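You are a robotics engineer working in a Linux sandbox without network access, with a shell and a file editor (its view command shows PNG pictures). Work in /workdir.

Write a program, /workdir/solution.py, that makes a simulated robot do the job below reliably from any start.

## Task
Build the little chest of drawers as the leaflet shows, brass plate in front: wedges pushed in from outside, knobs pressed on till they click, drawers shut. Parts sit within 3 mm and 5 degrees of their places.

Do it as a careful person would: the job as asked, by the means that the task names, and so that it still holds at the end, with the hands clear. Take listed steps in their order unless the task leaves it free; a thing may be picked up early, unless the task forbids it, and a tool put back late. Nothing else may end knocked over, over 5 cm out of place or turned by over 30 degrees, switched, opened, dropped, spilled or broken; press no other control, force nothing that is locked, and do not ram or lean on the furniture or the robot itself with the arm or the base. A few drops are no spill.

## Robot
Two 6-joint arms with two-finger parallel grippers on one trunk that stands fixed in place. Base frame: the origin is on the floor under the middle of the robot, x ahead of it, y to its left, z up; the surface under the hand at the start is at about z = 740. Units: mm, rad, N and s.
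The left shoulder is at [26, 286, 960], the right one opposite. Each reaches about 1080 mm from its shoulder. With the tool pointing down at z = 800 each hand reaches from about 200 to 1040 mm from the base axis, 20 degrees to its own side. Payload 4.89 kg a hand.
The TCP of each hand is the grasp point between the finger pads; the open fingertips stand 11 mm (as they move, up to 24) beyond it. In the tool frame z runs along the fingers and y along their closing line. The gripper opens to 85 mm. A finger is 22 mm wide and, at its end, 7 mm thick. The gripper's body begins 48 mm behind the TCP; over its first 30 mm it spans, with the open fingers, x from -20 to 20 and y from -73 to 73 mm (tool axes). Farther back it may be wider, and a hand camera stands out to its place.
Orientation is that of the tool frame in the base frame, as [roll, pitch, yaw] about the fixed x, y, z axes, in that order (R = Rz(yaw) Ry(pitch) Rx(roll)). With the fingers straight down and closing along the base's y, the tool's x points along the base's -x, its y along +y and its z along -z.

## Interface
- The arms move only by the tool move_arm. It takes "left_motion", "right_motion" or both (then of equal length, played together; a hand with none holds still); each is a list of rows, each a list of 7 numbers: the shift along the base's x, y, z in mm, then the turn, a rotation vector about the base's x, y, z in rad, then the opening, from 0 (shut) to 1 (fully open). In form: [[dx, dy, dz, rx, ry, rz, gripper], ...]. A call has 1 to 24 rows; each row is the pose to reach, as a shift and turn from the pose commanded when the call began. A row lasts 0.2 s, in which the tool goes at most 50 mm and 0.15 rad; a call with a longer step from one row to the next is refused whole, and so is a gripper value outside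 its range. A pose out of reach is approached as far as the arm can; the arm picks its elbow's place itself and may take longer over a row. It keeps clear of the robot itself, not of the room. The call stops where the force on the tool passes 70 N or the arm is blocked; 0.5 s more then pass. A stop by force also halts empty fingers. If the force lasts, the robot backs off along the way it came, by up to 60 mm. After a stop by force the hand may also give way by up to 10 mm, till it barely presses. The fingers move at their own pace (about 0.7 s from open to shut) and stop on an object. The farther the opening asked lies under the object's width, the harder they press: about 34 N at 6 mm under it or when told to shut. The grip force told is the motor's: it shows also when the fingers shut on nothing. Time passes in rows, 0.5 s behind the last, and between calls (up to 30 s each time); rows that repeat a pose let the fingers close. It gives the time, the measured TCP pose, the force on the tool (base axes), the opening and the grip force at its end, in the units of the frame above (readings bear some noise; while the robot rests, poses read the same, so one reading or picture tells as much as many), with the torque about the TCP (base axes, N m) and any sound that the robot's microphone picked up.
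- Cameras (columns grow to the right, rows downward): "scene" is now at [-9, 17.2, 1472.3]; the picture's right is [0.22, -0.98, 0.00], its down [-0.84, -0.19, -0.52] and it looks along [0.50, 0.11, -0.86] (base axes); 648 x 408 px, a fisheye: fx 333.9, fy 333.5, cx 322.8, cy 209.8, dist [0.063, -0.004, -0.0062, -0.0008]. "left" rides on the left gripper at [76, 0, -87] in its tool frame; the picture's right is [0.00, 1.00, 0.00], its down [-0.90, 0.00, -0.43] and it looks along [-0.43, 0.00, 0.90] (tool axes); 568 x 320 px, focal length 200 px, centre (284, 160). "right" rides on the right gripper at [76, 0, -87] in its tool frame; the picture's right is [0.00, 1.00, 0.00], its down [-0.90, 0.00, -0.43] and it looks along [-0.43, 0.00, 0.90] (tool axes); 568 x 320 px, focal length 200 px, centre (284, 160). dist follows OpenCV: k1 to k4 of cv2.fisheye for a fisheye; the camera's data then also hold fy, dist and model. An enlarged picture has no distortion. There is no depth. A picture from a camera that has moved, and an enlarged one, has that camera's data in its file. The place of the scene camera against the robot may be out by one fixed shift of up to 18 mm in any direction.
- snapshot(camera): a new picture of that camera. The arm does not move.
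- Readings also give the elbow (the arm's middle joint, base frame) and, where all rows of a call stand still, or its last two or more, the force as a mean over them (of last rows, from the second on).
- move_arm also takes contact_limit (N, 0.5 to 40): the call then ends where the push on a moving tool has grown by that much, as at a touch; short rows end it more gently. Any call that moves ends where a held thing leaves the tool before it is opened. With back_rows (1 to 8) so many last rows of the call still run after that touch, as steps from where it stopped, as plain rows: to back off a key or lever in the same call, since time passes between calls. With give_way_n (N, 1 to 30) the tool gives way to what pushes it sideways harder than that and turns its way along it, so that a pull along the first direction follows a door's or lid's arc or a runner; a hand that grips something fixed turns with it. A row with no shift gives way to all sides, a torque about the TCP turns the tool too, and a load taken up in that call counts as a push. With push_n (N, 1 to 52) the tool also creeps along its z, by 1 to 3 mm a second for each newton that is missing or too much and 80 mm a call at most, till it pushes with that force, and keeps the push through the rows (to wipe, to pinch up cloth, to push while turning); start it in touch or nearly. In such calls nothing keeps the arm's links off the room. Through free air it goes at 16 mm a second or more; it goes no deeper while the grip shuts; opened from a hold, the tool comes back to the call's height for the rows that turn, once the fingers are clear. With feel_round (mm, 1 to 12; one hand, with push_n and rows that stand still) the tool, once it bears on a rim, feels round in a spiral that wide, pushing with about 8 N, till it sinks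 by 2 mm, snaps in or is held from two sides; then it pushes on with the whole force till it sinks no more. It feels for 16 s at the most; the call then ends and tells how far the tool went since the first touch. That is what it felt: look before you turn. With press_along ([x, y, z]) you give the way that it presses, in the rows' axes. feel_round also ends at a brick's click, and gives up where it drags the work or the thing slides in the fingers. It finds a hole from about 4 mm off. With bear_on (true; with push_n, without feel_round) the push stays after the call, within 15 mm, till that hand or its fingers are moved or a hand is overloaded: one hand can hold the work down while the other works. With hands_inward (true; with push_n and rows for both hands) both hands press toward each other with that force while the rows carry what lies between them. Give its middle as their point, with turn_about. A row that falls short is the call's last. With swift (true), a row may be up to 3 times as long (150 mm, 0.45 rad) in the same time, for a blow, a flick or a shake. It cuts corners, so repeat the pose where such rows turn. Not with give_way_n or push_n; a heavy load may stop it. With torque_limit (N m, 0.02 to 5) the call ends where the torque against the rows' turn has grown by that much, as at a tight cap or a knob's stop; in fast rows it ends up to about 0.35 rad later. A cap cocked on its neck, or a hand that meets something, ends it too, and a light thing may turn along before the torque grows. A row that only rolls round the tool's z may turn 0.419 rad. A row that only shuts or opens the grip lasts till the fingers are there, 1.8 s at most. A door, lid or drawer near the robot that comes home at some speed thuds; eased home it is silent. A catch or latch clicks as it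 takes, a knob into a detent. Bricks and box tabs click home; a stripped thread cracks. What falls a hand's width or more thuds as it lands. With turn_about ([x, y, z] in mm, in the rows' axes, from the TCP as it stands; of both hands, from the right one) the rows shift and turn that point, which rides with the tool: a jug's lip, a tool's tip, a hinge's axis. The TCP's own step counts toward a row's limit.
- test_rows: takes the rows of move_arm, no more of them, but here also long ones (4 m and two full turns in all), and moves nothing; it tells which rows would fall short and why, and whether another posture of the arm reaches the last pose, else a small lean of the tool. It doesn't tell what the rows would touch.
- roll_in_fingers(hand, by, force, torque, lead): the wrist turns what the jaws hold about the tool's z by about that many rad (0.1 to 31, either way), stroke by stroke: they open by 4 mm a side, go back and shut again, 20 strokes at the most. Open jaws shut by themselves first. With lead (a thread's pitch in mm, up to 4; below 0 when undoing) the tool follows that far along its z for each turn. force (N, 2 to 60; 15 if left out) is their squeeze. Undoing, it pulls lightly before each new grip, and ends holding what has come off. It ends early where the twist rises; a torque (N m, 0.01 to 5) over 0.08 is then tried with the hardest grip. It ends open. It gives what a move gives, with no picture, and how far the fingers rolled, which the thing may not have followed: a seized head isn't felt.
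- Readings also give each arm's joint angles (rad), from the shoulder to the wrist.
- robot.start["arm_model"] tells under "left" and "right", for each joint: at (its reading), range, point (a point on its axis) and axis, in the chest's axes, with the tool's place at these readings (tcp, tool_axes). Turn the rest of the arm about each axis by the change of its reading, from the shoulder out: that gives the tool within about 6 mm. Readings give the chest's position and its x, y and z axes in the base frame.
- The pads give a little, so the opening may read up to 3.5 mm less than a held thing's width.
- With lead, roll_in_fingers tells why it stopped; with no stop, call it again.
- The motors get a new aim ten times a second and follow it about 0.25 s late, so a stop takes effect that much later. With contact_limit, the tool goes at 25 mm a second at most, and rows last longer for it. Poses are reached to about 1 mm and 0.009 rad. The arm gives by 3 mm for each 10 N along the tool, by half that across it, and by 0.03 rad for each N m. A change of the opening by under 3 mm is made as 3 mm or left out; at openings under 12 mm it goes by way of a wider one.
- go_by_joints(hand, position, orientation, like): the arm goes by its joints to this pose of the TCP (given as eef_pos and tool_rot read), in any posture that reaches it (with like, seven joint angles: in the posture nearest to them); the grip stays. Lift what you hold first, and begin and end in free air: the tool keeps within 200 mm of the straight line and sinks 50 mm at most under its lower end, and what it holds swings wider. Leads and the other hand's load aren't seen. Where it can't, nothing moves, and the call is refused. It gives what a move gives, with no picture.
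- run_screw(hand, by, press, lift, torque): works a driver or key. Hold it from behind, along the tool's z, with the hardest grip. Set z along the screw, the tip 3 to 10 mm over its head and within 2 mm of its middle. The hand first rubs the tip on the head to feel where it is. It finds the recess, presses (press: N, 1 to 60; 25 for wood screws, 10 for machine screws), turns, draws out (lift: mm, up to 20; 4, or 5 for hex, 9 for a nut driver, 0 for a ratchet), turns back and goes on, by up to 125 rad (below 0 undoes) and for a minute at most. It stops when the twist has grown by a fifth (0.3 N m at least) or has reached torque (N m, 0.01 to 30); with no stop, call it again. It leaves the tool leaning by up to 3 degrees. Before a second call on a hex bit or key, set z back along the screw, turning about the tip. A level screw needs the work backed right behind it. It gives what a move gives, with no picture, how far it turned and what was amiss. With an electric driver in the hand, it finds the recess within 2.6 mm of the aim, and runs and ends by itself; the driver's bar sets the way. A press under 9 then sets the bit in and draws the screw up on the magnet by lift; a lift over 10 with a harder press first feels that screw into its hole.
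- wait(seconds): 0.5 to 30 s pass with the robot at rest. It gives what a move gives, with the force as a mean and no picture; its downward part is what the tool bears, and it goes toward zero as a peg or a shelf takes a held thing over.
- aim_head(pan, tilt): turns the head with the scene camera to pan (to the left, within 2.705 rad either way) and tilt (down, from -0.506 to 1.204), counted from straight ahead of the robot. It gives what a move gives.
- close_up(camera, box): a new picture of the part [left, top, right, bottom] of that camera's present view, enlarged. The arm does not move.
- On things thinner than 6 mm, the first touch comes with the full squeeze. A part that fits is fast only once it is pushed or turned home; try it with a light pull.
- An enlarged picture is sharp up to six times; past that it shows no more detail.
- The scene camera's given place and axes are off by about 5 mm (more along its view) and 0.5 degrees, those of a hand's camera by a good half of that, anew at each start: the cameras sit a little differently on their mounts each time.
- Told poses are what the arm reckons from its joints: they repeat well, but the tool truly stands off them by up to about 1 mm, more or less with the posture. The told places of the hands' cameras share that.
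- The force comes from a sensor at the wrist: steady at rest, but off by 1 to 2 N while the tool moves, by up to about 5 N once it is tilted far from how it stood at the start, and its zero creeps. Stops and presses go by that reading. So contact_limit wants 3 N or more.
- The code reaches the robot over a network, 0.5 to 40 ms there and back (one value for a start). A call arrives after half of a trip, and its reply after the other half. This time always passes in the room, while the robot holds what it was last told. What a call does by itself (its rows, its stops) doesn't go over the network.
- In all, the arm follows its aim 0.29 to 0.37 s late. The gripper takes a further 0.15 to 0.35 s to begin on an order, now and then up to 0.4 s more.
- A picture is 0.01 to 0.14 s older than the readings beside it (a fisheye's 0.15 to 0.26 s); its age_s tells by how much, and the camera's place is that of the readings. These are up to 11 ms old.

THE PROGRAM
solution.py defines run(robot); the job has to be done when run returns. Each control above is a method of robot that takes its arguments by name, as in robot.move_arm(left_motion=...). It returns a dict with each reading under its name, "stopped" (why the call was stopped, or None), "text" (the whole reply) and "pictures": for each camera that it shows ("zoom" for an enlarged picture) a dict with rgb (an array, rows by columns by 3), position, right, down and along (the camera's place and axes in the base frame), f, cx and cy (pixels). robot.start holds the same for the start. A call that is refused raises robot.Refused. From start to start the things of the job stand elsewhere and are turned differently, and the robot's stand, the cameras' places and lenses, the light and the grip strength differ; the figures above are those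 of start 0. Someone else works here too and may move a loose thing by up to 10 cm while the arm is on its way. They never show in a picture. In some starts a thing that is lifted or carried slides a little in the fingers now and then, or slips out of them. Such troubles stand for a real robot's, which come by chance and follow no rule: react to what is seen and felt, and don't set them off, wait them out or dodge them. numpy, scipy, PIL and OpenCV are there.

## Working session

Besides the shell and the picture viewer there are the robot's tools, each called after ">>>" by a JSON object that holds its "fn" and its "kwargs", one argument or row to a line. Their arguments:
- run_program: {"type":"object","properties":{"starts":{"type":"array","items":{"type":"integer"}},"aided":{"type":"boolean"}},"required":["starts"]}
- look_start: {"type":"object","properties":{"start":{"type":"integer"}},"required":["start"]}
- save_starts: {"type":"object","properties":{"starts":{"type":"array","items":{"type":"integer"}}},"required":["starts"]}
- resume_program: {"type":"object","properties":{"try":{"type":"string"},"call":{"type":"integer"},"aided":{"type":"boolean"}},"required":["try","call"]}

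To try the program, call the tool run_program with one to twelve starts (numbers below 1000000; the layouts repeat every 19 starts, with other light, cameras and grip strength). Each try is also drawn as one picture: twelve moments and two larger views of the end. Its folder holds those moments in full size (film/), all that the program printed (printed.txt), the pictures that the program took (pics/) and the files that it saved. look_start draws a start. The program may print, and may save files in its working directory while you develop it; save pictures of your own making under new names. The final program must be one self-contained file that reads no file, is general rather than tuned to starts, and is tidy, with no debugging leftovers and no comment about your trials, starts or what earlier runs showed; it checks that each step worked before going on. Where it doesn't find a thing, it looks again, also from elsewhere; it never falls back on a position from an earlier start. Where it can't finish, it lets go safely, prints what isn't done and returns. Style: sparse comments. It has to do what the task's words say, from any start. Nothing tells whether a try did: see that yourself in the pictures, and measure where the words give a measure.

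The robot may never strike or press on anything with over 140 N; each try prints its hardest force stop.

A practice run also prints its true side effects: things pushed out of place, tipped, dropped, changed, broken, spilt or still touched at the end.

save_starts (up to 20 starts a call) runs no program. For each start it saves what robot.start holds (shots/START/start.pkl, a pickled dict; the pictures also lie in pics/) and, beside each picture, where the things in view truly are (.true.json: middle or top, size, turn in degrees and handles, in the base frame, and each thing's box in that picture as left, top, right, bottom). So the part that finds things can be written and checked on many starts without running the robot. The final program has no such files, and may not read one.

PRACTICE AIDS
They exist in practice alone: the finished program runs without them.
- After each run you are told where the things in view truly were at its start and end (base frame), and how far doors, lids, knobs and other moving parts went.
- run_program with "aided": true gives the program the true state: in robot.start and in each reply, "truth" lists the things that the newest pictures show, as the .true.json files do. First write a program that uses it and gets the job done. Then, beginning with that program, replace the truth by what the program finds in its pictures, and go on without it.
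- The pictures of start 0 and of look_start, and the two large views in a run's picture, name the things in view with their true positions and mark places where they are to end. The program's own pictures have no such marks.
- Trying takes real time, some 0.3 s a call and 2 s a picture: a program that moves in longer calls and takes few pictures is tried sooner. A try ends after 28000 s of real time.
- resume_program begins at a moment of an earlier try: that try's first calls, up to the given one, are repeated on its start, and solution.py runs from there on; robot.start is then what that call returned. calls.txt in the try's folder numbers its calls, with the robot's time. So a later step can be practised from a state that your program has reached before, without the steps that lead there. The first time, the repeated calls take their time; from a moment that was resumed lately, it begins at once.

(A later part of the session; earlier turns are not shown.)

```bash
cd /workdir; cat src/d_vision.py
```

```text
# ---------------------------------------------------------------- seeing

class View:
    """An undistorted picture and the pose of its camera (x right, y down, z along)."""

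    def __init__(self, picture, correction=np.eye(4)):
        self.rgb = np.asarray(picture['rgb'])
        self.f, self.centre = picture['f'], np.array([picture['cx'], picture['cy']])
        self.size = np.array(self.rgb.shape[1::-1])
        self.told = camera_pose(picture)
        self.pose = self.told @ correction
        self.tone = cv2.GaussianBlur(self.rgb.astype(np.float32), (0, 0), 0.7)
        self.blockers = []

    @property
    def eye(self):
        return self.pose[:3, 3]

    def project(self, points):
        local = (points - self.eye) @ self.pose[:3, :3]
        return self.centre + self.f * local[..., :2] / np.maximum(local[..., 2:], 1.0)

    def rays(self, pixels):
        flat = (np.asarray(pixels, float) - self.centre) / self.f
        return np.concatenate([flat, np.ones_like(flat[..., :1])], -1) @ self.pose[:3, :3].T

    def on_plane(self, pixels, height):
        rays = self.rays(pixels)
        return self.eye + rays * (height - self.eye[2]) / np.minimum(rays[..., 2:], -1e-3)

    def pixel_size(self, point):
        return max((point - self.eye) @ self.pose[:3, 2], 30.0) / self.f

    def shows(self, points, others=(), border=3):
        pixels = self.project(points)
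        seen = ((pixels > border) & (pixels < self.size - border)).all(1)
        for shape, pose, margin in [(*other, -0.005) for other in others] + self.blockers:
            if seen.any():
                back = inv(pose)
                seen[seen] = ~shape.hides(place(back, points[seen]), place(back, self.eye), margin)
        return seen

    def sample(self, image, pixels):
        where = (pixels - 0.5).astype(np.float32)
        return cv2.remap(image, where[..., 0], where[..., 1], cv2.INTER_LINEAR, borderMode=cv2.BORDER_REPLICATE)


def camera_pose(picture):
    pose = shift(*picture['position'])
    pose[:3, :3] = Rotation.from_matrix(np.array([picture[k] for k in ('right', 'down', 'along')]).T).as_matrix()
    return pose


def visible_edges(view, shape, pose, others=()):
    """Edge points in sight: their pixels, their normals in the picture, and how a step of the pose shifts them."""
    eye = place(inv(pose), view.eye)
    sight = unit(eye - shape.points)
    outline = (sight * shape.n1).sum(1) * (sight * shape.n2).sum(1) < 0
    keep = np.flatnonzero((outline | ~shape.soft) & (np.abs((sight * shape.along).sum(1)) < 0.97))
    keep = keep[view.shows(place(pose, shape.points[keep]), [(shape, pose), *others])]
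    points = place(pose, shape.points[keep])
    pixels = view.project(points)
    along = unit(view.project(points + 0.1 * shape.along[keep] @ pose[:3, :3].T) - pixels)
    normals, local = along[:, ::-1] * [1, -1], (points - view.eye) @ view.pose[:3, :3]
    slope = (np.c_[normals, -(normals * local[:, :2]).sum(1) / local[:, 2]] * view.f / local[:, 2:]) @ view.pose[:3, :3].T
    return pixels, normals, np.c_[slope, np.cross(points - pose[:3, 3], slope)]


def edge_slopes(view, shape, pose, others):
    """How the edge points that the view would show shift with the shape's pose, turns counted at its radius."""
    return visible_edges(view, shape, pose, others)[2] / np.repeat([1, shape.radius], 3)


def doubt_left(slopes):
    return np.trace(np.linalg.inv(slopes.T @ slopes + 0.1 * np.eye(6)))


class EdgeScan:
    """Contrast across a shape's edges in one view."""
    STEP = 0.5

    def __init__(self, view, shape, pose, others, spread):
        pixels, normals, self.jacobian = visible_edges(view, shape, pose, others)
        self.count = len(pixels)
        if not self.count:
            return
        self.reach = int(np.clip(np.linalg.norm(self.jacobian @ spread, axis=1).max() + 4, 5, 70) / self.STEP)
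        self.offsets = np.arange(-self.reach, self.reach + 1) * self.STEP
        lines = pixels[:, None] + normals[:, None] * (np.arange(-self.reach - 2, self.reach + 3) * self.STEP)[:, None]
        aside = normals[:, None, ::-1] * [1, -1]
        tones = np.mean([view.sample(view.tone, lines + k * aside) for k in (-2, -1, 0, 1, 2)], axis=0)
        rise = tones[:, 4:] - tones[:, :-4]
        self.contrast = np.linalg.norm(rise, axis=2)
        relative = ((rise / (tones[:, :-4] + rise / 2 + 25)) ** 2).sum(2)
        self.strength = relative / (relative + 0.12 ** 2)

    def score(self, steps, blur):
        """Summed edge strength after each of the steps."""
        stride = 1 + self.count // 200
        merit = cv2.GaussianBlur(self.strength[::stride], (0, 1), max(blur / self.STEP, 0.5))
        columns = (steps @ self.jacobian[::stride].T / self.STEP + self.reach).astype(np.float32)
        rows = np.broadcast_to(np.arange(len(merit), dtype=np.float32), columns.shape)
        return stride * cv2.remap(merit, columns, rows, cv2.INTER_NEAREST, borderMode=cv2.BORDER_REPLICATE).sum(1)

    def nearest(self, step, width):
        """For each point the offset and weight of the edge that best explains it after the step."""
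        left, mid, right = self.contrast[:, :-2], self.contrast[:, 1:-1], self.contrast[:, 2:]
        peak = (mid > left) & (mid >= right)
        offsets = self.offsets[1:-1] + self.STEP * 0.5 * (right - left) / np.maximum(2 * mid - left - right, 1e-6) * peak
        miss = offsets - (self.jacobian @ step)[:, None]
        weight = peak * self.strength[:, 1:-1] * np.exp(-0.5 * (miss / width) ** 2)
        best = np.arange(self.count), weight.argmax(1)
        return offsets[best], weight[best]


def leeway(shifts, turns, frame=np.eye(4), lever=np.zeros(3)):
    """Columns: how far a pose at the lever's end may be off along (mm) and about (degrees) the frame's axes."""
    axes = frame[:3, :3]
    return np.block([[axes * shifts, np.cross((axes * rad(turns)).T, lever).T], [np.zeros((3, 3)), axes * rad(turns)]])


CLOSE = leeway((2.5, 2.5, 2.5), (1, 1, 1))


class Fit:
    """The pose, near a guess, at which a shape's edges lie on those in the views."""

    def __init__(self, views, shape, guess, spread, others=(), search=True):
        self.pose, self.match, self.count, self.information = guess, 0.0, 0, np.zeros((6, 6))
        used = np.zeros(6)
        for stage in range(0 if search else 1, 3):
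            scans = [EdgeScan(view, shape, self.pose, others, spread * (stage == 0)) for view in views]
            scans = [scan for scan in scans if scan.count]
            self.count = sum(scan.count for scan in scans)
            if self.count < 8:
                self.match = 0.0
                return
            change = self._search(scans, spread) if stage == 0 else np.zeros(6)
            change = self._settle(scans, spread, used, change, (1.5, 1.0, 0.7)[stage])
            used += change
            self.pose = moved(self.pose, spread @ change)
        self.match = np.concatenate([scan.nearest(spread @ change, 1.0)[1] for scan in scans]).mean()

    @staticmethod
    def _search(scans, spread):
        random = np.random.default_rng(0)
        swing = np.median(np.concatenate([np.linalg.norm(scan.jacobian @ spread, axis=1) for scan in scans]))
        best = np.zeros((1, 6))
        for scale, count in ((1.0, 4000), (0.3, 2000), (0.12, 1000), (0.05, 600)):
            tries = best[random.integers(len(best), size=count)] + scale * random.uniform(-1, 1, (count, 6))
            tries = np.vstack([best, np.clip(tries, -1.1, 1.1)])
            scores = sum(scan.score(tries @ spread.T, max(0.12 * scale * swing, 0.5)) for scan in scans)
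            best = tries[np.argsort(-scores * (1 - 0.01 * (tries ** 2).sum(1)))[:12]]
        return best[0]

    def _settle(self, scans, spread, used, change, width):
        jacobian = np.vstack([scan.jacobian for scan in scans])
        slopes = jacobian @ spread
        for _ in range(4):
            offsets, weights = map(np.concatenate, zip(*(scan.nearest(spread @ change, width) for scan in scans)))
            weights = weights * 0.5
            change = np.linalg.solve(slopes.T @ (slopes * weights[:, None]) + 4 * np.eye(6),
                                     slopes.T @ (weights * offsets) - 4 * used)
        self.information = jacobian.T @ (jacobian * weights[:, None])
        return change


def calibrated(sightings, doubt, height):
    """The camera's offset from its told pose that makes several fits of one resting part agree.

    Returns that offset, the part's pose and the worst disagreement left. Sightings are (view, fit) pairs."""
    start = flattened(sightings[0][1].pose)
    start[2, 3] = sightings[0][1].pose[2, 3]

    def misses(change):
        offset, pose = moved(np.eye(4), change[:6]), moved(start, np.r_[change[6:9], 0, 0, change[9]])
        rows = [change[:6] / doubt, [(pose[2, 3] - height) / 0.3]]
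        for view, fit in sightings:
            expected = view.pose @ inv(view.told @ offset) @ pose
            noise = np.linalg.inv(fit.information + 1e-3 * np.eye(6)) + np.diag([0.2] * 3 + [0.001] * 3) ** 2
            rows.append(np.linalg.solve(np.linalg.cholesky(noise), step_between(fit.pose, expected)))
        return np.concatenate(rows)

    change = least_squares(misses, np.zeros(10), x_scale=[1, 1, 1, 0.003, 0.003, 0.003, 1, 1, 1, 0.01]).x
    return moved(np.eye(4), change[:6]), moved(start, np.r_[change[6:9], 0, 0, change[9]]), np.abs(misses(change)).max()


TUNE = dict(discord=1.6, turn=0.4, part=9.0, chest=0.6)


def reconciled(views, fits, guesses, spreads):
    """Poses of a part and of the chest that best explain their fits, keyed like these by (view, thing).

    All that view 1 shows may be off by one small step. The chest counts less, since its parts have play."""
    links, discord = {}, leeway((TUNE['discord'],) * 3, (TUNE['turn'],) * 3)
    for view, thing in itertools.product((0, 1), repeat=2):
        lever = np.eye(6)
        lever[:3, 3:] = np.cross(guesses[thing][:3, 3] - guesses[0][:3, 3], np.eye(3))
        links[view, thing] = np.hstack([spread * (i == thing) for i, spread in enumerate(spreads)] + [view * lever @ discord])
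    normal, pull = 4 * np.eye(18), np.zeros(18)
    for (view, thing), fit in fits.items():
        weight = links[view, thing].T @ fit.information * views[view].pixel_size(guesses[0][:3, 3]) ** 2 * (TUNE['part'], TUNE['chest'])[thing]
        normal += weight @ links[view, thing]
        pull += weight @ step_between(guesses[thing], fit.pose)
    change = np.linalg.solve(normal, pull)
    return {key: moved(guesses[key[1]], link @ change) for key, link in links.items()}


def flattened(pose):
    return shift(*pose[:3, 3]) @ turn(Z, heading_of(pose[:3, 0]))


def stitched(pictures, f=900.0):
    """One picture from several enlargements of the same camera's view."""
    spans = [(np.array([(0, 0), p['rgb'].shape[1::-1]]) - (p['cx'], p['cy'])) * f / p['f'] for p in pictures]
    low, high = np.min(spans, axis=(0, 1)), np.max(spans, axis=(0, 1))
    width, height = (high - low).astype(int)
    total, weight = np.zeros((height, width, 3), np.float32), np.full((height, width, 1), 1e-6, np.float32)
    for picture, span in zip(pictures, spans):
        scale = f / picture['f']
        warp = np.c_[np.eye(2) * scale, span[0] - low + (scale - 1) / 2]
        rows, columns = (np.minimum(np.arange(n), np.arange(n)[::-1]) for n in picture['rgb'].shape[:2])
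        fade = cv2.warpAffine(np.minimum.outer(rows, columns).astype(np.float32), warp, (width, height))[..., None]
        total += fade * cv2.warpAffine(picture['rgb'], warp, (width, height), borderMode=cv2.BORDER_REPLICATE)
        weight += fade
    return {**pictures[0], 'rgb': (total / weight).astype(np.uint8), 'f': f, 'cx': -low[0], 'cy': -low[1]}
```

```bash
cd /workdir; cat src/a_base.py src/a_dev.py src/b_shapes.py src/c_parts.py
```

```text
"""Builds the little chest of drawers: plinth, sides, partition, back, cover, wedges, shelves, drawers, knobs."""
import collections
import contextlib
import copy
import functools
import itertools

import cv2
import numpy as np
from scipy import fft
from scipy.optimize import least_squares
from scipy.spatial import ConvexHull
from scipy.spatial.distance import cdist
from scipy.spatial.transform import Rotation

X, Y, Z = np.eye(3)
TABLE = 740.0
rad = np.radians


class Failed(Exception):
    """A step that did not work."""


# ---------------------------------------------------------------- poses (4 x 4, mm)

def shift(x=0.0, y=0.0, z=0.0):
    pose = np.eye(4)
    pose[:3, 3] = x, y, z
    return pose


def turn(axis, degrees):
    pose = np.eye(4)
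    pose[:3, :3] = Rotation.from_rotvec(np.asarray(axis, float) * rad(degrees)).as_matrix()
    return pose


def inv(pose):
    back = np.eye(4)
    back[:3, :3] = pose[:3, :3].T
    back[:3, 3] = -pose[:3, :3].T @ pose[:3, 3]
    return back


def place(pose, points):
    return np.asarray(points, float) @ pose[:3, :3].T + pose[:3, 3]


def moved(pose, step):
    """The pose after a shift and a turn about its own origin, both in base axes."""
    new = pose.copy()
    new[:3, :3] = Rotation.from_rotvec(step[3:]).as_matrix() @ pose[:3, :3]
    new[:3, 3] += step[:3]
    return new


def step_between(a, b):
    return np.r_[b[:3, 3] - a[:3, 3], Rotation.from_matrix(b[:3, :3] @ a[:3, :3].T).as_rotvec()]


def gap_between(a, b):
    """Distance in mm and angle in degrees."""
    step = step_between(a, b)
    return np.linalg.norm(step[:3]), np.degrees(np.linalg.norm(step[3:]))


def raised(pose, height):
    return shift(z=height) @ pose


def heading_of(vector):
    return np.degrees(np.arctan2(vector[1], vector[0]))


def wrapped(degrees, period=360.0):
    return (degrees + period / 2) % period - period / 2


def unit(vectors):
    return vectors / np.maximum(np.linalg.norm(vectors, axis=-1, keepdims=True), 1e-9)


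def pointing(heading=0.0, tilt=0.0):
    """Tool turn: fingers down, leaning by tilt towards the heading, the camera behind them."""
    return turn(Z, heading) @ turn(Y, 180 - tilt)



import pickle, time, os, sys, re, traceback
NOTES = True
RESUME = None
LOG = 'log.txt'
CALLS = [0]
np.set_printoptions(precision=2, suppress=True, linewidth=200)
T0 = time.time()


def note(*words):
    if NOTES:
        with open(LOG, 'a') as file:
            print(*[round(float(w), 2) if isinstance(w, (float, np.floating)) else w for w in words], file=file, flush=True)


def count_call():
    CALLS[0] += 1


def heard(reply):
    for line in reply['text'].split('\n'):
        if re.search('sound|heard|click|thud|crack', line):
            note('  HEARD', CALLS[0], line[:150])
    if reply['stopped'] and 'as much as was asked' not in reply['stopped']:
        note('  STOPPED', CALLS[0], reply['stopped'][:200])


def truly(reply, name):
    things = reply.get('truth') or []
    things = things['things'] if isinstance(things, dict) else things
    base = [t for t in things if t['name'] == 'chest plinth']
    if base and name == 'close_up':
        back = inv(shift(*base[0]['centre']) @ turn(Z, base[0]['yaw']) @ shift(z=9))
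        note('      TRUE', base[0]['centre'], base[0]['yaw'], *[f"{t['name'].replace('chest ', '')[:6]}{place(back, t['centre']).round(1).tolist()}" for t in things
                              if t is not base[0] and np.linalg.norm(place(back, t['centre'])[:2]) < 110])


def trace(job, trouble):
    where = ' < '.join(f'{f.name}:{f.lineno}' for f in reversed(traceback.extract_tb(trouble.__traceback__)[1:]))
    note('SETBACK at call', CALLS[0], type(trouble).__name__, trouble, '|', where)


def show(name, view, items):
    os.makedirs('seen', exist_ok=True)
    scale = 2 if view.size[0] < 700 else 1
    im = cv2.resize((255 * (view.rgb / 255.) ** .75).astype(np.uint8), None, fx=scale, fy=scale, interpolation=cv2.INTER_CUBIC)
    for k, (shape, pose) in enumerate(items):
        if view.shows(place(pose, shape.corners), border=-100).any():
            px = visible_edges(view, shape, pose, [o for j, o in enumerate(items) if j != k])[0]
            for u, v in px:
                cv2.circle(im, (int((u * scale - .5) * 16), int((v * scale - .5) * 16)), 12, [(0, 255, 255), (255, 255, 0), (255, 0, 255), (0, 255, 0)][k % 4], -1, cv2.LINE_AA, 4)
    with open(f"seen/{CALLS[0]:04d}_{name.replace(' ', '_')}.pkl", 'wb') as file:
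        pickle.dump((view.pose, [pose for _, pose in items]), file)
    cv2.putText(im, f'{CALLS[0]} {name}', (8, 30), 0, 1, (255, 255, 255), 2)
    cv2.imwrite(f"seen/{CALLS[0]:04d}_{name.replace(' ', '_')}.jpg", im[..., ::-1], [1, 80])


class Saver(pickle.Pickler):
    def persistent_id(self, obj):
        if obj is self.robot:
            return 'robot',
        if isinstance(obj, Group):
            return 'chest',
        if isinstance(obj, Shape):
            return 'shape', [k for k in SHAPES if SHAPES[k] is obj][0]
        if isinstance(obj, Hold):
            return 'hold', *[(k, v.index(obj)) for k, v in HOLDS.items() if obj in v][0]
        if isinstance(obj, Colours):
            return 'none',
        if isinstance(obj, np.ndarray) and obj.dtype == np.float32 and obj.size > 1e5:
            return 'none',
        if isinstance(obj, type) and globals().get(obj.__name__) is obj:
            return 'class', obj.__name__


class Loader(pickle.Unpickler):
    def persistent_load(self, key):
        return {'robot': lambda: self.robot, 'chest': lambda: None, 'shape': lambda k: SHAPES[k], 'none': lambda: None,
                'hold': lambda k, i: HOLDS[k][i], 'class': lambda k: globals()[k]}[key[0]](*key[1:])


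def checkpoint(job):
    note(f'== call {CALLS[0]} clock {job.link.readings["clock"]} real {time.time() - T0:.0f} cpu {time.process_time():.0f}:', job.steps[0][0])
    with open(f'state{CALLS[0]}.pkl', 'wb') as file:
        saver = Saver(file)
        saver.robot = job.link.robot
        saver.dump((vars(job), CALLS[0]))


def load_job(path, robot=None):
    loader = Loader(open(path, 'rb'))
    loader.robot = robot
    job = Job.__new__(Job)
    state, CALLS[0] = loader.load()
    vars(job).update(state)
    job.steps = PLACES[len(PLACES) - len(job.steps):]
    if len(job.scene.built) > 1:
        job.scene.chest_shape = job.chest.shape = Group(job.scene.built)
    view = job.head.view
    view.colours = Colours(view, table_tint(view.rgb))
    return job

# ---------------------------------------------------------------- shapes

def box(x, y, z):
    return np.array(list(itertools.product(x, y, z)), float)


def both(half):
    return -half, half


def hull(*corners):
    return np.vstack(corners)


def ring(radius, z, count=16):
    angles = np.arange(count) * 2 * np.pi / count
    return np.c_[radius * np.cos(angles), radius * np.sin(angles), np.full(count, z)]


def cut(size, *holes):
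    """A box less some boxes, as a list of boxes."""
    pieces = [np.array(size, float)]
    for hole in np.array(holes, float):
        kept = []
        for piece in pieces:
            if (hole[:, 0] >= piece[:, 1]).any() or (hole[:, 1] <= piece[:, 0]).any():
                kept.append(piece)
                continue
            for axis, end in itertools.product((2, 1, 0), (0, 1)):
                if piece[axis, 0] < hole[axis, end] < piece[axis, 1]:
                    slab = piece.copy()
                    slab[axis, 1 - end] = piece[axis, end] = hole[axis, end]
                    kept.append(slab)
        pieces = kept
    return [box(*piece) for piece in pieces]


class Body:
    """A union of convex solids."""

    def __init__(self, solids):
        self._measure(solids)
        planes = [np.unique(ConvexHull(solid).equations.round(6), axis=0) for solid in solids]
        most = max(map(len, planes))
        self.planes = np.array([p[np.arange(most) % len(p)] for p in planes])
        self.pieces = [(own, solid.min(0)[:, None], solid.max(0)[:, None]) for own, solid in zip(planes, solids)]

    def _measure(self, solids):
        self.solids = solids
        self.corners = np.vstack(solids)
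        self.middle = (self.corners.min(0) + self.corners.max(0)) / 2
        self.radius = np.linalg.norm(self.corners - self.middle, axis=1).max()

    def depth(self, points):
        """How far inside the points lie; below zero they are at least that far outside."""
        return -(self.planes[..., :3] @ points.T + self.planes[..., 3:]).max(1).min(0)

    def gap_to(self, points, enough):
        """How near the points (one a column) come, told up to the gap that is enough."""
        for planes, low, high in self.pieces:
            near = points[:, ((points > low - enough) & (points < high + enough)).all(0)]
            if near.size:
                enough = min(enough, (planes[:, :3] @ near + planes[:, 3:]).max(0).min())
            if enough < 0:
                break
        return enough

    def hides(self, points, eye, margin=-0.005):
        """Which of the points the body, grown by the margin, hides from the eye."""
        hidden = np.linalg.norm(np.cross(unit(points - eye), self.middle - eye), axis=1) < self.radius + 2 * abs(margin)
        start = self.planes[..., :3] @ points[hidden].T + self.planes[..., 3:] - margin
        rate = self.planes[..., :3] @ (eye - points[hidden]).T
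        rate[np.abs(rate) < 1e-9] = 1e-9
        crossing = -start / rate
        enter = np.where(rate < 0, crossing, 0).max(1)
        leave = np.where(rate > 0, crossing, 1).min(1)
        hidden[hidden] = (np.maximum(enter, 0) < np.minimum(leave, 1)).any(0)
        return hidden


class Shape(Body):
    """A body with points sampled along its edges and over its faces."""

    def __init__(self, solids, spacing=2.0):
        super().__init__(solids)
        hulls = [ConvexHull(solid) for solid in solids]
        self._sample_edges(hulls, spacing)
        self._sample_faces(hulls, 2.5 * spacing)
        self.cloud = np.vstack([self.points[::2], self.skin])

    def _sample_edges(self, hulls, spacing):
        found = []
        for h in hulls:
            for face, others in enumerate(h.neighbors):
                for other in others[others > face]:
                    n1, n2 = h.equations[[face, other], :3]
                    if n1 @ n2 < 0.9999:
                        a, b = h.points[np.intersect1d(h.simplices[face], h.simplices[other])]
                        count = max(1, round(1.4 * (np.linalg.norm(b - a) / spacing) ** 0.8))
                        found += [(a + (b - a) * (i + 0.5) / count, unit(b - a), n1, n2) for i in range(count)]
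        points, along, n1, n2 = np.array(found).transpose(1, 0, 2)
        angles = (np.arange(24) + 0.5) * np.pi / 12
        around = np.cos(angles)[:, None, None] * n1 + np.sin(angles)[:, None, None] * np.cross(along, n1)
        filled = np.mean([self.depth(points + 0.05 * side + 0.01 * along) > -1e-4 for side in around], axis=0)
        keep = np.flatnonzero((np.abs(filled - 0.5) > 0.02) & (filled < 0.98))
        keep = keep[np.unique(points[keep].round(1), axis=0, return_index=True)[1]]
        self.points, self.along, self.n1, self.n2 = points[keep], along[keep], n1[keep], n2[keep]
        self.soft = np.abs(filled[keep] - 0.5) < 0.1

    def _sample_faces(self, hulls, spacing):
        triangles = np.vstack([h.points[h.simplices] for h in hulls])
        normals = np.vstack([h.equations[:, :3] for h in hulls])
        areas = np.linalg.norm(np.cross(*(triangles[:, 1:] - triangles[:, :1]).transpose(1, 0, 2)), axis=1) / 2
        random = np.random.default_rng(0)
        chosen = random.choice(len(areas), int(areas.sum() / spacing ** 2) + 20, p=areas / areas.sum())
        points = np.einsum('nk,nkd->nd', random.dirichlet(np.ones(3), len(chosen)), triangles[chosen])
        self.skin = points[self.depth(points + 0.1 * normals[chosen]) < 0]


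class Group(Body):
    """Several shapes at fixed poses to each other."""

    def __init__(self, members):
        self._measure([place(pose, solid) for shape, pose in members for solid in shape.solids])
        self.members = [(shape, inv(pose)) for shape, pose in members]
        for name in ('points', 'skin', 'cloud'):
            setattr(self, name, np.vstack([place(pose, getattr(shape, name)) for shape, pose in members]))
        for name in ('along', 'n1', 'n2'):
            setattr(self, name, np.vstack([getattr(shape, name) @ pose[:3, :3].T for shape, pose in members]))
        self.soft = np.concatenate([shape.soft for shape, _ in members])
        self.cloud = self.cloud[np.unique(self.cloud // 3, axis=0, return_index=True)[1]]

    def hides(self, points, eye, margin=-0.005):
        hidden = np.zeros(len(points), bool)
        for shape, back in self.members:
            hidden[~hidden] = shape.hides(place(back, points[~hidden]), place(back, eye), margin)
        return hidden

# ---------------------------------------------------------------- the parts
# Axes as in the finished chest: x to the right, y to the back, z up, from the middle of the plinth's top.

HEIGHT = 82.0
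SHOULDER = 1.0
SHELF_LEVEL = 37.45
FRONT = -46.0
SHELF_GROOVE = (both(50), (SHELF_LEVEL, SHELF_LEVEL + 8.7))
BACK_GROOVE = (35.0, 41.7)
KNOB_HOLE = shift(0, -40, 18.3) @ turn(X, 90)


def tenon(half):
    return hull(box(both(6), both(half), (-11.8, SHOULDER)), box(both(4.8), both(half - 1.2), (-13,)))


def side_solids(inward):
    groove = sorted((2.5 * inward, 7 * inward))
    return (cut((both(6), both(46), (SHOULDER, HEIGHT)), (groove, *SHELF_GROOVE), (groove, BACK_GROOVE, (-1, 90)))
            + cut((both(6), both(18), (HEIGHT, 112)), (both(7), both(4.3), (94.1, 103.1)))
            + [hull(box(both(6), both(18), (112,)), box(both(4), both(16), (115,))), tenon(25)])


SOLIDS = {
    'plinth': cut((both(92), both(56), (-18, 0)), ((-70.3, -57.7), both(25.3), (-15, 1)), ((57.7, 70.3), both(25.3), (-15, 1)),
                  (both(6.3), (-26.3, 14.3), (-15, 1)), (both(62), BACK_GROOVE, (-4, 1))),
    'left side': side_solids(1),
    'right side': side_solids(-1),
    'partition': cut((both(6), both(40), (SHOULDER, HEIGHT)), ((2.5, 7), *SHELF_GROOVE), ((-7, -2.5), *SHELF_GROOVE)) + [tenon(20)],
    'back': [hull(box(both(61), both(3), (-2.8, 81)), box(both(59.8), both(1.8), (-4,)))],
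    'cover': cut((both(96), both(56), (0, 12)), ((-70.4, -57.6), both(18.4), (-1, 13)), ((57.6, 70.4), both(18.4), (-1, 13)))
    + [hull(box(both(26), both(8), (12, 29.4)), box(both(20), both(8), (34,)))],
    'wedge': [box((-21.9, -8.1), both(6.9), (0, 13.9)),
              hull(box((-8.1,), both(4), (0, 8.55)), box((17.6,), both(4), (0, 6.75)), box((22,), both(2.6), (1.1, 5.5)))],
    'shelf': [hull(box(both(29.15), both(38.7), (0, 8)), box(both(27.9), both(40), (1.25, 6.75)))],
    'drawer': cut((both(25.45), (-40, 38), (0, 35.9)), (both(21.5), (-28, 35.2), (4.2, 40)))
    + [hull(box(both(25.45), (38,), (0, 35.9)), box(both(24.4), (40,), (1, 34.9))),
       place(KNOB_HOLE, hull(ring(3.3, -1), ring(3.3, 0.1)))],
    'knob': [hull(ring(2, -8), ring(3, -6), ring(3, 0)), hull(ring(5.5, 0), ring(4.5, 5.5)),
             hull(ring(4.5, 5.5), ring(7.5, 8.6), ring(7.5, 16.5), ring(5, 18))],
    'rack': cut((both(85), (-50, 100), (-22, 0)), ((-66.7, -53.3), both(25.7), (-14, 1)), ((53.3, 66.7), both(25.7), (-14, 1)),
                (both(6.7), both(20.7), (-14, 1)), (both(62.5), (78.3, 85.7), (-16, 1))),
    'knob block': [box(both(34), both(34), (-18, 0))],
    'leaflet': [hull(box(both(210), (0, 3), (0,)), box(both(210), (139, 142), (265,))), box(both(210), (1, 193), (0, 2))],
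}
SPACING = {'wedge': 0.8, 'knob': 0.7, 'drawer': 1.5, 'leaflet': 6.0}
SHAPES = {kind: Shape(solids, SPACING.get(kind, 2.0)) for kind, solids in SOLIDS.items()}
SHAPES['knob'].soft |= SHAPES['knob'].points[:, 2] < 16  # its lower ridges show only as outline

# Where each part belongs, in the order of the leaflet, and the way along which it goes in.
PLACES = [
    ('left side', shift(-64), -Z), ('right side', shift(64), -Z), ('partition', shift(y=-6), -Z),
    ('back', shift(y=38.35), -Z), ('cover', shift(z=HEIGHT), -Z),
    ('wedge', shift(-62.2, 0, HEIGHT + 12), X), ('wedge', shift(62.2, 0, HEIGHT + 12) @ turn(Z, 180), -X),
    *(('shelf', shift(x, FRONT + 40, SHELF_LEVEL), Y) for x in both(32)),
    *(('drawer', shift(x, FRONT + 40, z), Y) for z in (SHELF_LEVEL + 8, 0) for x in both(32)),
    *(('knob', shift(x, FRONT + 40, z) @ KNOB_HOLE, Y) for z in (0, SHELF_LEVEL + 8) for x in both(32)),
]
IN_RACK = {'left side': shift(-60), 'right side': shift(60), 'partition': shift(), 'back': shift(0, 82, -12)}
IN_BLOCK = [shift(x, y) for x in both(19) for y in both(19)]
SEATS = {'rack': list(IN_RACK.items()), 'knob block': [('knob', seat) for seat in IN_BLOCK]}
PERIOD = {'cover': 180, 'shelf': 180, 'knob block': 90}
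COLOUR = {'plinth': 'dark', 'cover': 'dark', 'knob': 'dark', 'left side': 'red', 'right side': 'red', 'partition': 'red',
          'shelf': 'red', 'back': 'pale', 'wedge': 'pale', 'drawer': 'pale', 'rack': 'blond', 'knob block': 'blond',
          'leaflet': 'white'}

# The turns in which a part may lie on the table, the usual one first.
LEVEL, ON_FACES = np.eye(4), [turn(Y, 90), turn(Y, -90)]
RESTS = {
    'left side': ON_FACES, 'right side': ON_FACES, 'partition': ON_FACES[:1], 'back': [turn(X, 90)],
    'wedge': [LEVEL, turn(X, 90), turn(X, -90), turn(X, 180), turn(Y, -90)],
    'drawer': [LEVEL, *ON_FACES, turn(X, 90), turn(X, -90), turn(X, 180)],
    'knob': [turn(X, 90), turn(X, 180)],
}


def resting(shape, rest):
    """The shape turned so, lying on the table with its middle over the origin."""
    middle = place(rest, shape.middle)
    return shift(-middle[0], -middle[1], TABLE - place(rest, shape.corners)[:, 2].min()) @ rest
```

```bash
cd /workdir; cat src/e_find.py
```

```text
# ---------------------------------------------------------------- finding

# Per colour: middle and spread of log(red/green), log(blue/green) against the table's, and the range of brightness.
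TINTS = {'green': ((0.0, 0.0), (0.08, 0.12), (-1.2, 0.6)), 'dark': ((0.49, -0.08), (0.1, 0.12), (-1.5, -0.05)),
         'red': ((0.7, -0.26), (0.1, 0.14), (-1.4, 0.5)), 'pale': ((0.28, -0.05), (0.09, 0.12), (-0.6, 1.2)),
         'blond': ((0.35, -0.16), (0.08, 0.1), (-0.7, 0.8)), 'white': ((0.24, 0.06), (0.12, 0.14), (-0.3, 1.5)),
         'black': ((0.3, 0.0), (0.3, 0.3), (-9.0, -1.0))}
WOOD = ('dark', 'red', 'pale', 'blond')


def tint_of(rgb):
    red, green, blue = np.log(cv2.GaussianBlur(rgb.astype(np.float32), (0, 0), 1.0) + 6).transpose(2, 0, 1)
    return np.dstack([red - green, blue - green, green])


def table_tint(rgb):
    tints = tint_of(rgb)[::3, ::3].reshape(-1, 3)
    tints = tints[(tints[:, 1] < 0.1) & (tints[:, 2] > 3)]
    return np.median(tints[tints[:, 0] < np.percentile(tints[:, 0], 3) + 0.08], axis=0)


class Colours(dict):
    """For each colour, how well each pixel of a view has it."""

    def __init__(self, view, reference):
        super().__init__()
        self.tints = tint_of(view.rgb) - reference.astype(np.float32)

    def __missing__(self, name):
        if isinstance(name, tuple):
            self[name] = np.max([self[one] for one in name], axis=0)
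        else:
            middle, spread, (least, most) = TINTS[name]
            off = (((self.tints[..., :2] - np.float32(middle)) / np.float32(spread)) ** 2).sum(2)
            self[name] = 1 / (1 + (off / 2.5) ** 2) * ((self.tints[..., 2] > least) & (self.tints[..., 2] < most))
        return self[name]


def outline(view, shape, pose, size, origin=(0, 0), scale=1.0):
    mask = np.zeros(size, np.uint8)
    for solid in shape.solids:
        corners = ((view.project(place(pose, solid)) - origin) * scale - 0.5).clip(-5000, 5000)
        cv2.fillConvexPoly(mask, cv2.convexHull(np.rint(corners * 16).astype(np.int32)), 1, shift=4)
    return mask


def patches(view, mask, shape, rests, period):
    """Poses at which the shape's outline fits a patch of the mask, with their scores, best first."""
    rows, columns = np.nonzero(mask[::3, ::3] > 0.5)
    found = []
    for rest in rests:
        height = place(rest, shape.middle)[2]
        spots = view.on_plane(np.c_[columns, rows] * 3.0, height)
        cells, counts = np.unique(np.round(spots[:, :2] / (1.2 * shape.radius)), axis=0, return_counts=True)
        for cell, count in sorted(zip(cells, counts), key=lambda pair: -pair[1])[:40]:
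            spot = np.r_[cell * 1.2 * shape.radius, height]
            scale = min(20 * view.pixel_size(spot) / shape.radius, 1.5)
            if count * (3 * scale) ** 2 < 25 or np.hypot(*spot[:2]) > 1300:
                continue
            centre = view.project(spot)
            warp = np.c_[np.eye(2) * 2 * scale, 96 - (centre - 0.5) * 2 * scale - 0.5]
            patch = cv2.resize(cv2.warpAffine(mask, warp, (192, 192)), (96, 96), interpolation=cv2.INTER_AREA)
            spectrum, best = fft.rfft2(patch), []
            for heading in range(0, period, 12):
                pose = shift(*spot[:2]) @ turn(Z, heading) @ rest
                inside = outline(view, shape, pose, (60, 60), centre - 30 / scale, scale).astype(np.float32)
                around = cv2.dilate(inside, np.ones((5, 5))) - inside
                stencil = inside / max(inside.sum(), 1) - 0.7 * around / max(around.sum(), 1)
                _, score, _, at = cv2.minMaxLoc(fft.irfft2(spectrum * fft.rfft2(stencil, (96, 96)).conj())[:37, :37])
                best.append((score, shift(*(view.on_plane(centre + (np.array(at) - 18) / scale, height) - spot)) @ pose))
            found += [one for i, one in enumerate(best) if best[i - 1][0] <= one[0] > best[(i + 1) % len(best)][0]]
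    distinct = []
    for score, pose in sorted(found, key=lambda one: -one[0])[:80]:
        gaps = (gap_between(pose, other) for _, other in distinct)
        if score > 0.3 and not any(distance < 0.3 * shape.radius and angle < 20 for distance, angle in gaps):
            distinct.append((score, pose))
    return distinct


class Table:
    """The table top as a rectangle; its frame has x along the front edge and y away from the robot."""

    def __init__(self, view):
        mask = cv2.morphologyEx((view.colours['green'] > 0.5).astype(np.uint8), cv2.MORPH_OPEN, np.ones((7, 7)))
        edges = cv2.findContours(mask, cv2.RETR_EXTERNAL, cv2.CHAIN_APPROX_SIMPLE)[0]
        edge = np.vstack([one for one in edges if cv2.contourArea(one) > 0.03 * mask.sum()])
        corners = view.on_plane(cv2.approxPolyDP(cv2.convexHull(edge), 4, True)[:, 0], TABLE)
        sides = (np.roll(corners, 1, axis=0) - corners) @ [1, 1j, 0]
        heading = np.degrees(np.angle((sides ** 4 / np.abs(sides) ** 2).sum())) / 4
        self.pose = shift(z=TABLE) @ turn(Z, wrapped(heading + 112, 90) - 112)
        local = place(inv(self.pose), corners)[:, :2]
        self.low, self.high = local.min(0), local.max(0)

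    def margin(self, points):
        """How far inside the table's edges the points lie."""
        local = place(inv(self.pose), points)[..., :2]
        return np.minimum(local - self.low, self.high - local).min(-1)

    def in_view(self, view):
        corners = place(self.pose, box(*np.c_[self.low, self.high], (0,)))
        steps = np.linspace(0, 1, 60)[:, None, None, None]
        points = (corners * steps + corners[:, None] * (1 - steps)).reshape(-1, 3)
        points = points[(points - view.eye) @ view.pose[:3, 2] > 30]
        mask = np.zeros(view.size[::-1], np.uint8)
        if len(points):
            cv2.fillConvexPoly(mask, cv2.convexHull(view.project(points).astype(np.int32)), 1)
        return mask


class Thing:
    """Its pixel tells where the head saw it; it is sure once a hand has seen it there."""

    def __init__(self, kind, pose, shape=None):
        self.kind, self.pose, self.shape = kind, pose, shape or SHAPES[kind]
        self.pixel, self.sure = None, False

    @property
    def middle(self):
        return place(self.pose, self.shape.middle)


class Scene:
    """What is known of the table and the things on it."""

    def __init__(self, table=None):
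        self.table, self.things = table, []
        self.wanted = collections.Counter(['leaflet', 'plinth', 'rack', 'knob block'] + [kind for kind, _, _ in PLACES])
        self.built, self.mirages = [(SHAPES['plinth'], LEVEL)], []
        self.chest_shape = SHAPES['plinth']

    def all(self, kind):
        return [thing for thing in self.things if thing.kind == kind]

    def missing(self, kind):
        return self.wanted[kind] - len(self.all(kind))

    def besides(self, *things):
        return [(thing.shape, thing.pose) for thing in self.things if thing not in things]

    def add(self, thing):
        self.things.append(thing)
        self.wanted[thing.kind] += 1

    def remove(self, thing):
        self.things.remove(thing)
        self.wanted[thing.kind] -= 1

    def seats(self, kind):
        return [holder.pose @ seat for holder in self.things for rider, seat in SEATS.get(holder.kind, []) if rider == kind]

    def riders(self, thing):
        """The parts that stand in the thing, if it is the rack or the block."""
        return [part for kind, seat in SEATS.get(thing.kind, []) for part in self.all(kind)
                if gap_between(part.pose, thing.pose @ seat)[0] < 10]

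    def move(self, thing, pose):
        for part in self.riders(thing):
            part.pose = pose @ inv(thing.pose) @ part.pose
        thing.pose = pose

    def build_in(self, thing, slot):
        self.remove(thing)
        self.built.append((thing.shape, slot))
        self.chest_shape = self.all('plinth')[0].shape = Group(self.built)

    def in_sight(self, view, thing):
        points = place(thing.pose, thing.shape.skin[::1 + len(thing.shape.skin) // 100])
        return view.shows(points, self.besides(thing)).mean()

    def sureness(self, view, thing, fit, others=None):
        """Edge match times the share of the thing's face that has its colour."""
        kind, shape = thing.kind, thing.shape
        points = place(fit.pose, shape.skin[::1 + len(shape.skin) // 300])
        points = points[view.shows(points, self.besides(thing) if others is None else others)]
        if len(points) < 5:
            return 0.0
        colour = ('dark', 'black') if kind == 'knob' else COLOUR[kind] if shape is SHAPES[kind] else WOOD
        own, green = (view.sample(view.colours[name], view.project(points)[None]).mean() for name in (colour, 'green'))
        return fit.match * min(1.0, own / 0.5) * min(1.0, 1.1 - green) ** 3

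    def likely(self, view, thing, ground):
        """Whether the thing would lie on the table, amid the view's ground, and not where it was twice sought in vain."""
        inside = outline(view, thing.shape, thing.pose, ground.shape)
        width = int(np.clip(5 / view.pixel_size(thing.middle), 3, 15))
        around = cv2.dilate(inside, np.ones((4 * width + 1,) * 2, np.uint8)) > cv2.dilate(inside, np.ones((2 * width + 1,) * 2, np.uint8))
        in_vain = sum(kind == thing.kind and np.linalg.norm(spot - thing.middle) < 15 for kind, spot in self.mirages)
        return self.table.margin(thing.middle) > 10 and ground[around].sum() > 0.55 * around.sum() and in_vain < 2

    def search(self, view, kind, shape=None, count=1, rests=None, rise=2.0):
        """Up to so many poses of the kind in the parts of the view that no known thing explains."""
        shape = shape or (self.chest_shape if kind == 'plinth' else SHAPES[kind])
        mask = view.colours[COLOUR[kind] if shape is SHAPES[kind] else WOOD].copy()
        known = np.zeros(mask.shape, bool)
        for other, pose in self.besides():
            known |= cv2.dilate(outline(view, other, pose, mask.shape), np.ones((3, 3))) > 0
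        mask[known | (self.table.in_view(view) == 0)] = 0.3
        rests = [resting(shape, rest) for rest in rests or RESTS.get(kind, [LEVEL])]
        spots = patches(view, mask, shape, rests, PERIOD.get(kind, 360))
        ground = known | (view.colours['green'] > 0.2)
        spots = [one for one in spots if self.likely(view, Thing(kind, one[1], shape), ground)]
        slack, fits = 3 + 0.08 * shape.radius, []
        for score, pose in spots[:4 + 3 * count]:
            if score > 0.7 * spots[min(2 * count, len(spots)) - 1][0]:
                fit = Fit([view], shape, pose, leeway((slack, slack, rise), (0, 0, 10)), self.besides())
                fits.append((self.sureness(view, Thing(kind, pose, shape), fit), score, fit.pose))
        found = []
        for sureness, score, pose in sorted(fits, key=lambda one: -one[0] * one[1] ** 0.5):
            if sureness > 0.45 and all(np.linalg.norm(place(pose, shape.middle) - place(other, shape.middle))
                                       > 0.8 * shape.radius for other in found):
                found.append(pose)
        return [self.way_round(view, shape, pose) for pose in found[:count]]

    def way_round(self, view, shape, pose):
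        """The pose or its half turn, whichever has more edges borne out: a side's grooves show on one face only."""
        fits = [Fit([view], shape, pose @ turn(Z, angle), leeway((2, 2, 1), (0, 0, 2)), self.besides(), False) for angle in (0, 180)]
        return max(fits, key=lambda fit: fit.count * (fit.match - 0.4)).pose

    def find_leaflet(self, view):
        """Its foot is a straight white edge along the table, with green in front and at both ends."""
        xs, ys = (np.arange(low, high, 5.0) for low, high in zip(self.table.low, self.table.high))
        ground = place(self.table.pose, np.stack(np.broadcast_arrays(xs, ys[:, None], 0), -1))
        lead = view.sample(view.colours['white'] - view.colours['green'], view.project(ground))
        across, deep = np.meshgrid(*[np.arange(-50, 51) * 5.0] * 2)
        best = -np.inf, None
        for angle in range(-30, 31, 2):
            x, y = place(turn(Z, -angle), np.stack([across, deep, 0 * deep], -1)).transpose(2, 0, 1)[:2]
            inside = (np.abs(x) < 210) & (y > 0) & (y < 25)
            around = (np.abs(x) < 240) & (np.abs(y) < 25) & ~inside
            scores = cv2.filter2D(lead, -1, inside / inside.sum() - around / around.sum(), borderType=cv2.BORDER_CONSTANT)
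            _, score, _, (column, row) = cv2.minMaxLoc(scores)
            best = max(best, (score, self.table.pose @ shift(xs[column], ys[row]) @ turn(Z, angle)), key=lambda one: one[0])
        if best[0] > 0.9:
            self.things.append(Thing('leaflet', Fit([view], SHAPES['leaflet'], best[1], leeway((25, 8, 2), (0, 0, 2))).pose))

    def refit(self, view, thing, slack):
        """The thing's pose in the view, if it is within the slack of where it was."""
        spin = 0 if thing.kind == 'knob' and thing.pose[2, 2] > 0.9 else slack
        fit = Fit([view], thing.shape, thing.pose, leeway((slack, slack, 1), (0, 0, spin)), self.besides(thing))
        return fit.pose if self.sureness(view, thing, fit) > 0.45 else None

    def pinpoint(self, views, thing, others, slips, spread):
        """The thing's fits in those of the views that show it, round the pose that all of them bear out best."""
        def merit(k, fit):
            return self.sureness(views[k], thing, fit, others) * (fit.count >= 25)

        guesses = [thing.pose]
        for k in views:
            fits = [Fit([views[k]], thing.shape, slip @ thing.pose, spread, others) for slip in (LEVEL, *slips)]
            guesses.append(max(fits, key=functools.partial(merit, k)).pose)
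        trials = [{k: Fit([views[k]], thing.shape, guess, CLOSE, others) for k in views} for guess in guesses]
        note('   fit', thing.kind, *[np.array([merit(*one) for one in fits.items()]) for fits in trials])
        best = max(trials, key=lambda fits: sum(itertools.starmap(merit, fits.items())))
        return {k: fit for k, fit in best.items() if merit(k, fit) > 0.45}

    def touch_up(self, view, centre):
        """Takes the poses of a thing's neighbours from a close view."""
        for thing in self.things:
            if thing is not centre and thing.kind != 'leaflet' and not thing.sure and self.in_sight(view, thing) > 0.6:
                pose = self.refit(view, thing, 5)
                if pose is not None:
                    thing.pose, thing.sure = pose, True

    def review(self, view):
        """Forgets the things that the view should show and does not."""
        for thing in list(self.things):
            if thing.kind != 'leaflet' and self.in_sight(view, thing) > 0.4:
                pose = self.refit(view, thing, 7)
                if pose is None or np.any(np.array(gap_between(pose, thing.pose)) > (6, 4)):
                    self.things.remove(thing)
                if pose is not None and thing not in self.things:
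                    self.things.append(Thing(thing.kind, pose, thing.shape))

    def discover(self, view):
        """Looks for all that is missing."""
        if self.missing('leaflet'):
            self.find_leaflet(view)
        for kind in ('plinth', 'cover', 'rack', 'knob block', 'drawer', 'shelf', *IN_RACK, 'wedge', 'knob'):
            if kind == 'rack' and self.missing(kind):
                parts = [part for part in IN_RACK if self.missing(part)]
                group = Group([(SHAPES[kind], LEVEL)] + [(SHAPES[part], IN_RACK[part]) for part in parts])
                for pose in self.search(view, kind, group):
                    self.things += [Thing(kind, pose)] + [Thing(part, pose @ IN_RACK[part]) for part in parts]
                continue
            for seat in self.seats(kind):
                vacant = all(gap_between(seat, known.pose)[0] > 10 for known in self.all(kind))
                if self.missing(kind) > 0 and vacant and self.refit(view, Thing(kind, seat), 3) is not None:
                    self.things.append(Thing(kind, seat))
            rests = RESTS.get(kind, [LEVEL])
            for some in (rests[:1], rests[1:]):
                if some and self.missing(kind) > 0:
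                    self.things += [Thing(kind, pose) for pose in self.search(view, kind, None, self.missing(kind), some)]
        for chest in self.all('plinth'):
            chest.shape = self.chest_shape

    def clutter(self, view):
        """Points of the table that are neither bare nor hidden by a known thing."""
        known = view.colours['green'] > 0.3
        for shape, pose in self.besides():
            known |= outline(view, shape, pose, known.shape) > 0
        rows, columns = np.nonzero(cv2.erode(self.table.in_view(view) * ~known, np.ones((25, 25)))[::12, ::12])
        return view.on_plane(np.c_[columns, rows] * 12.0, TABLE)
```

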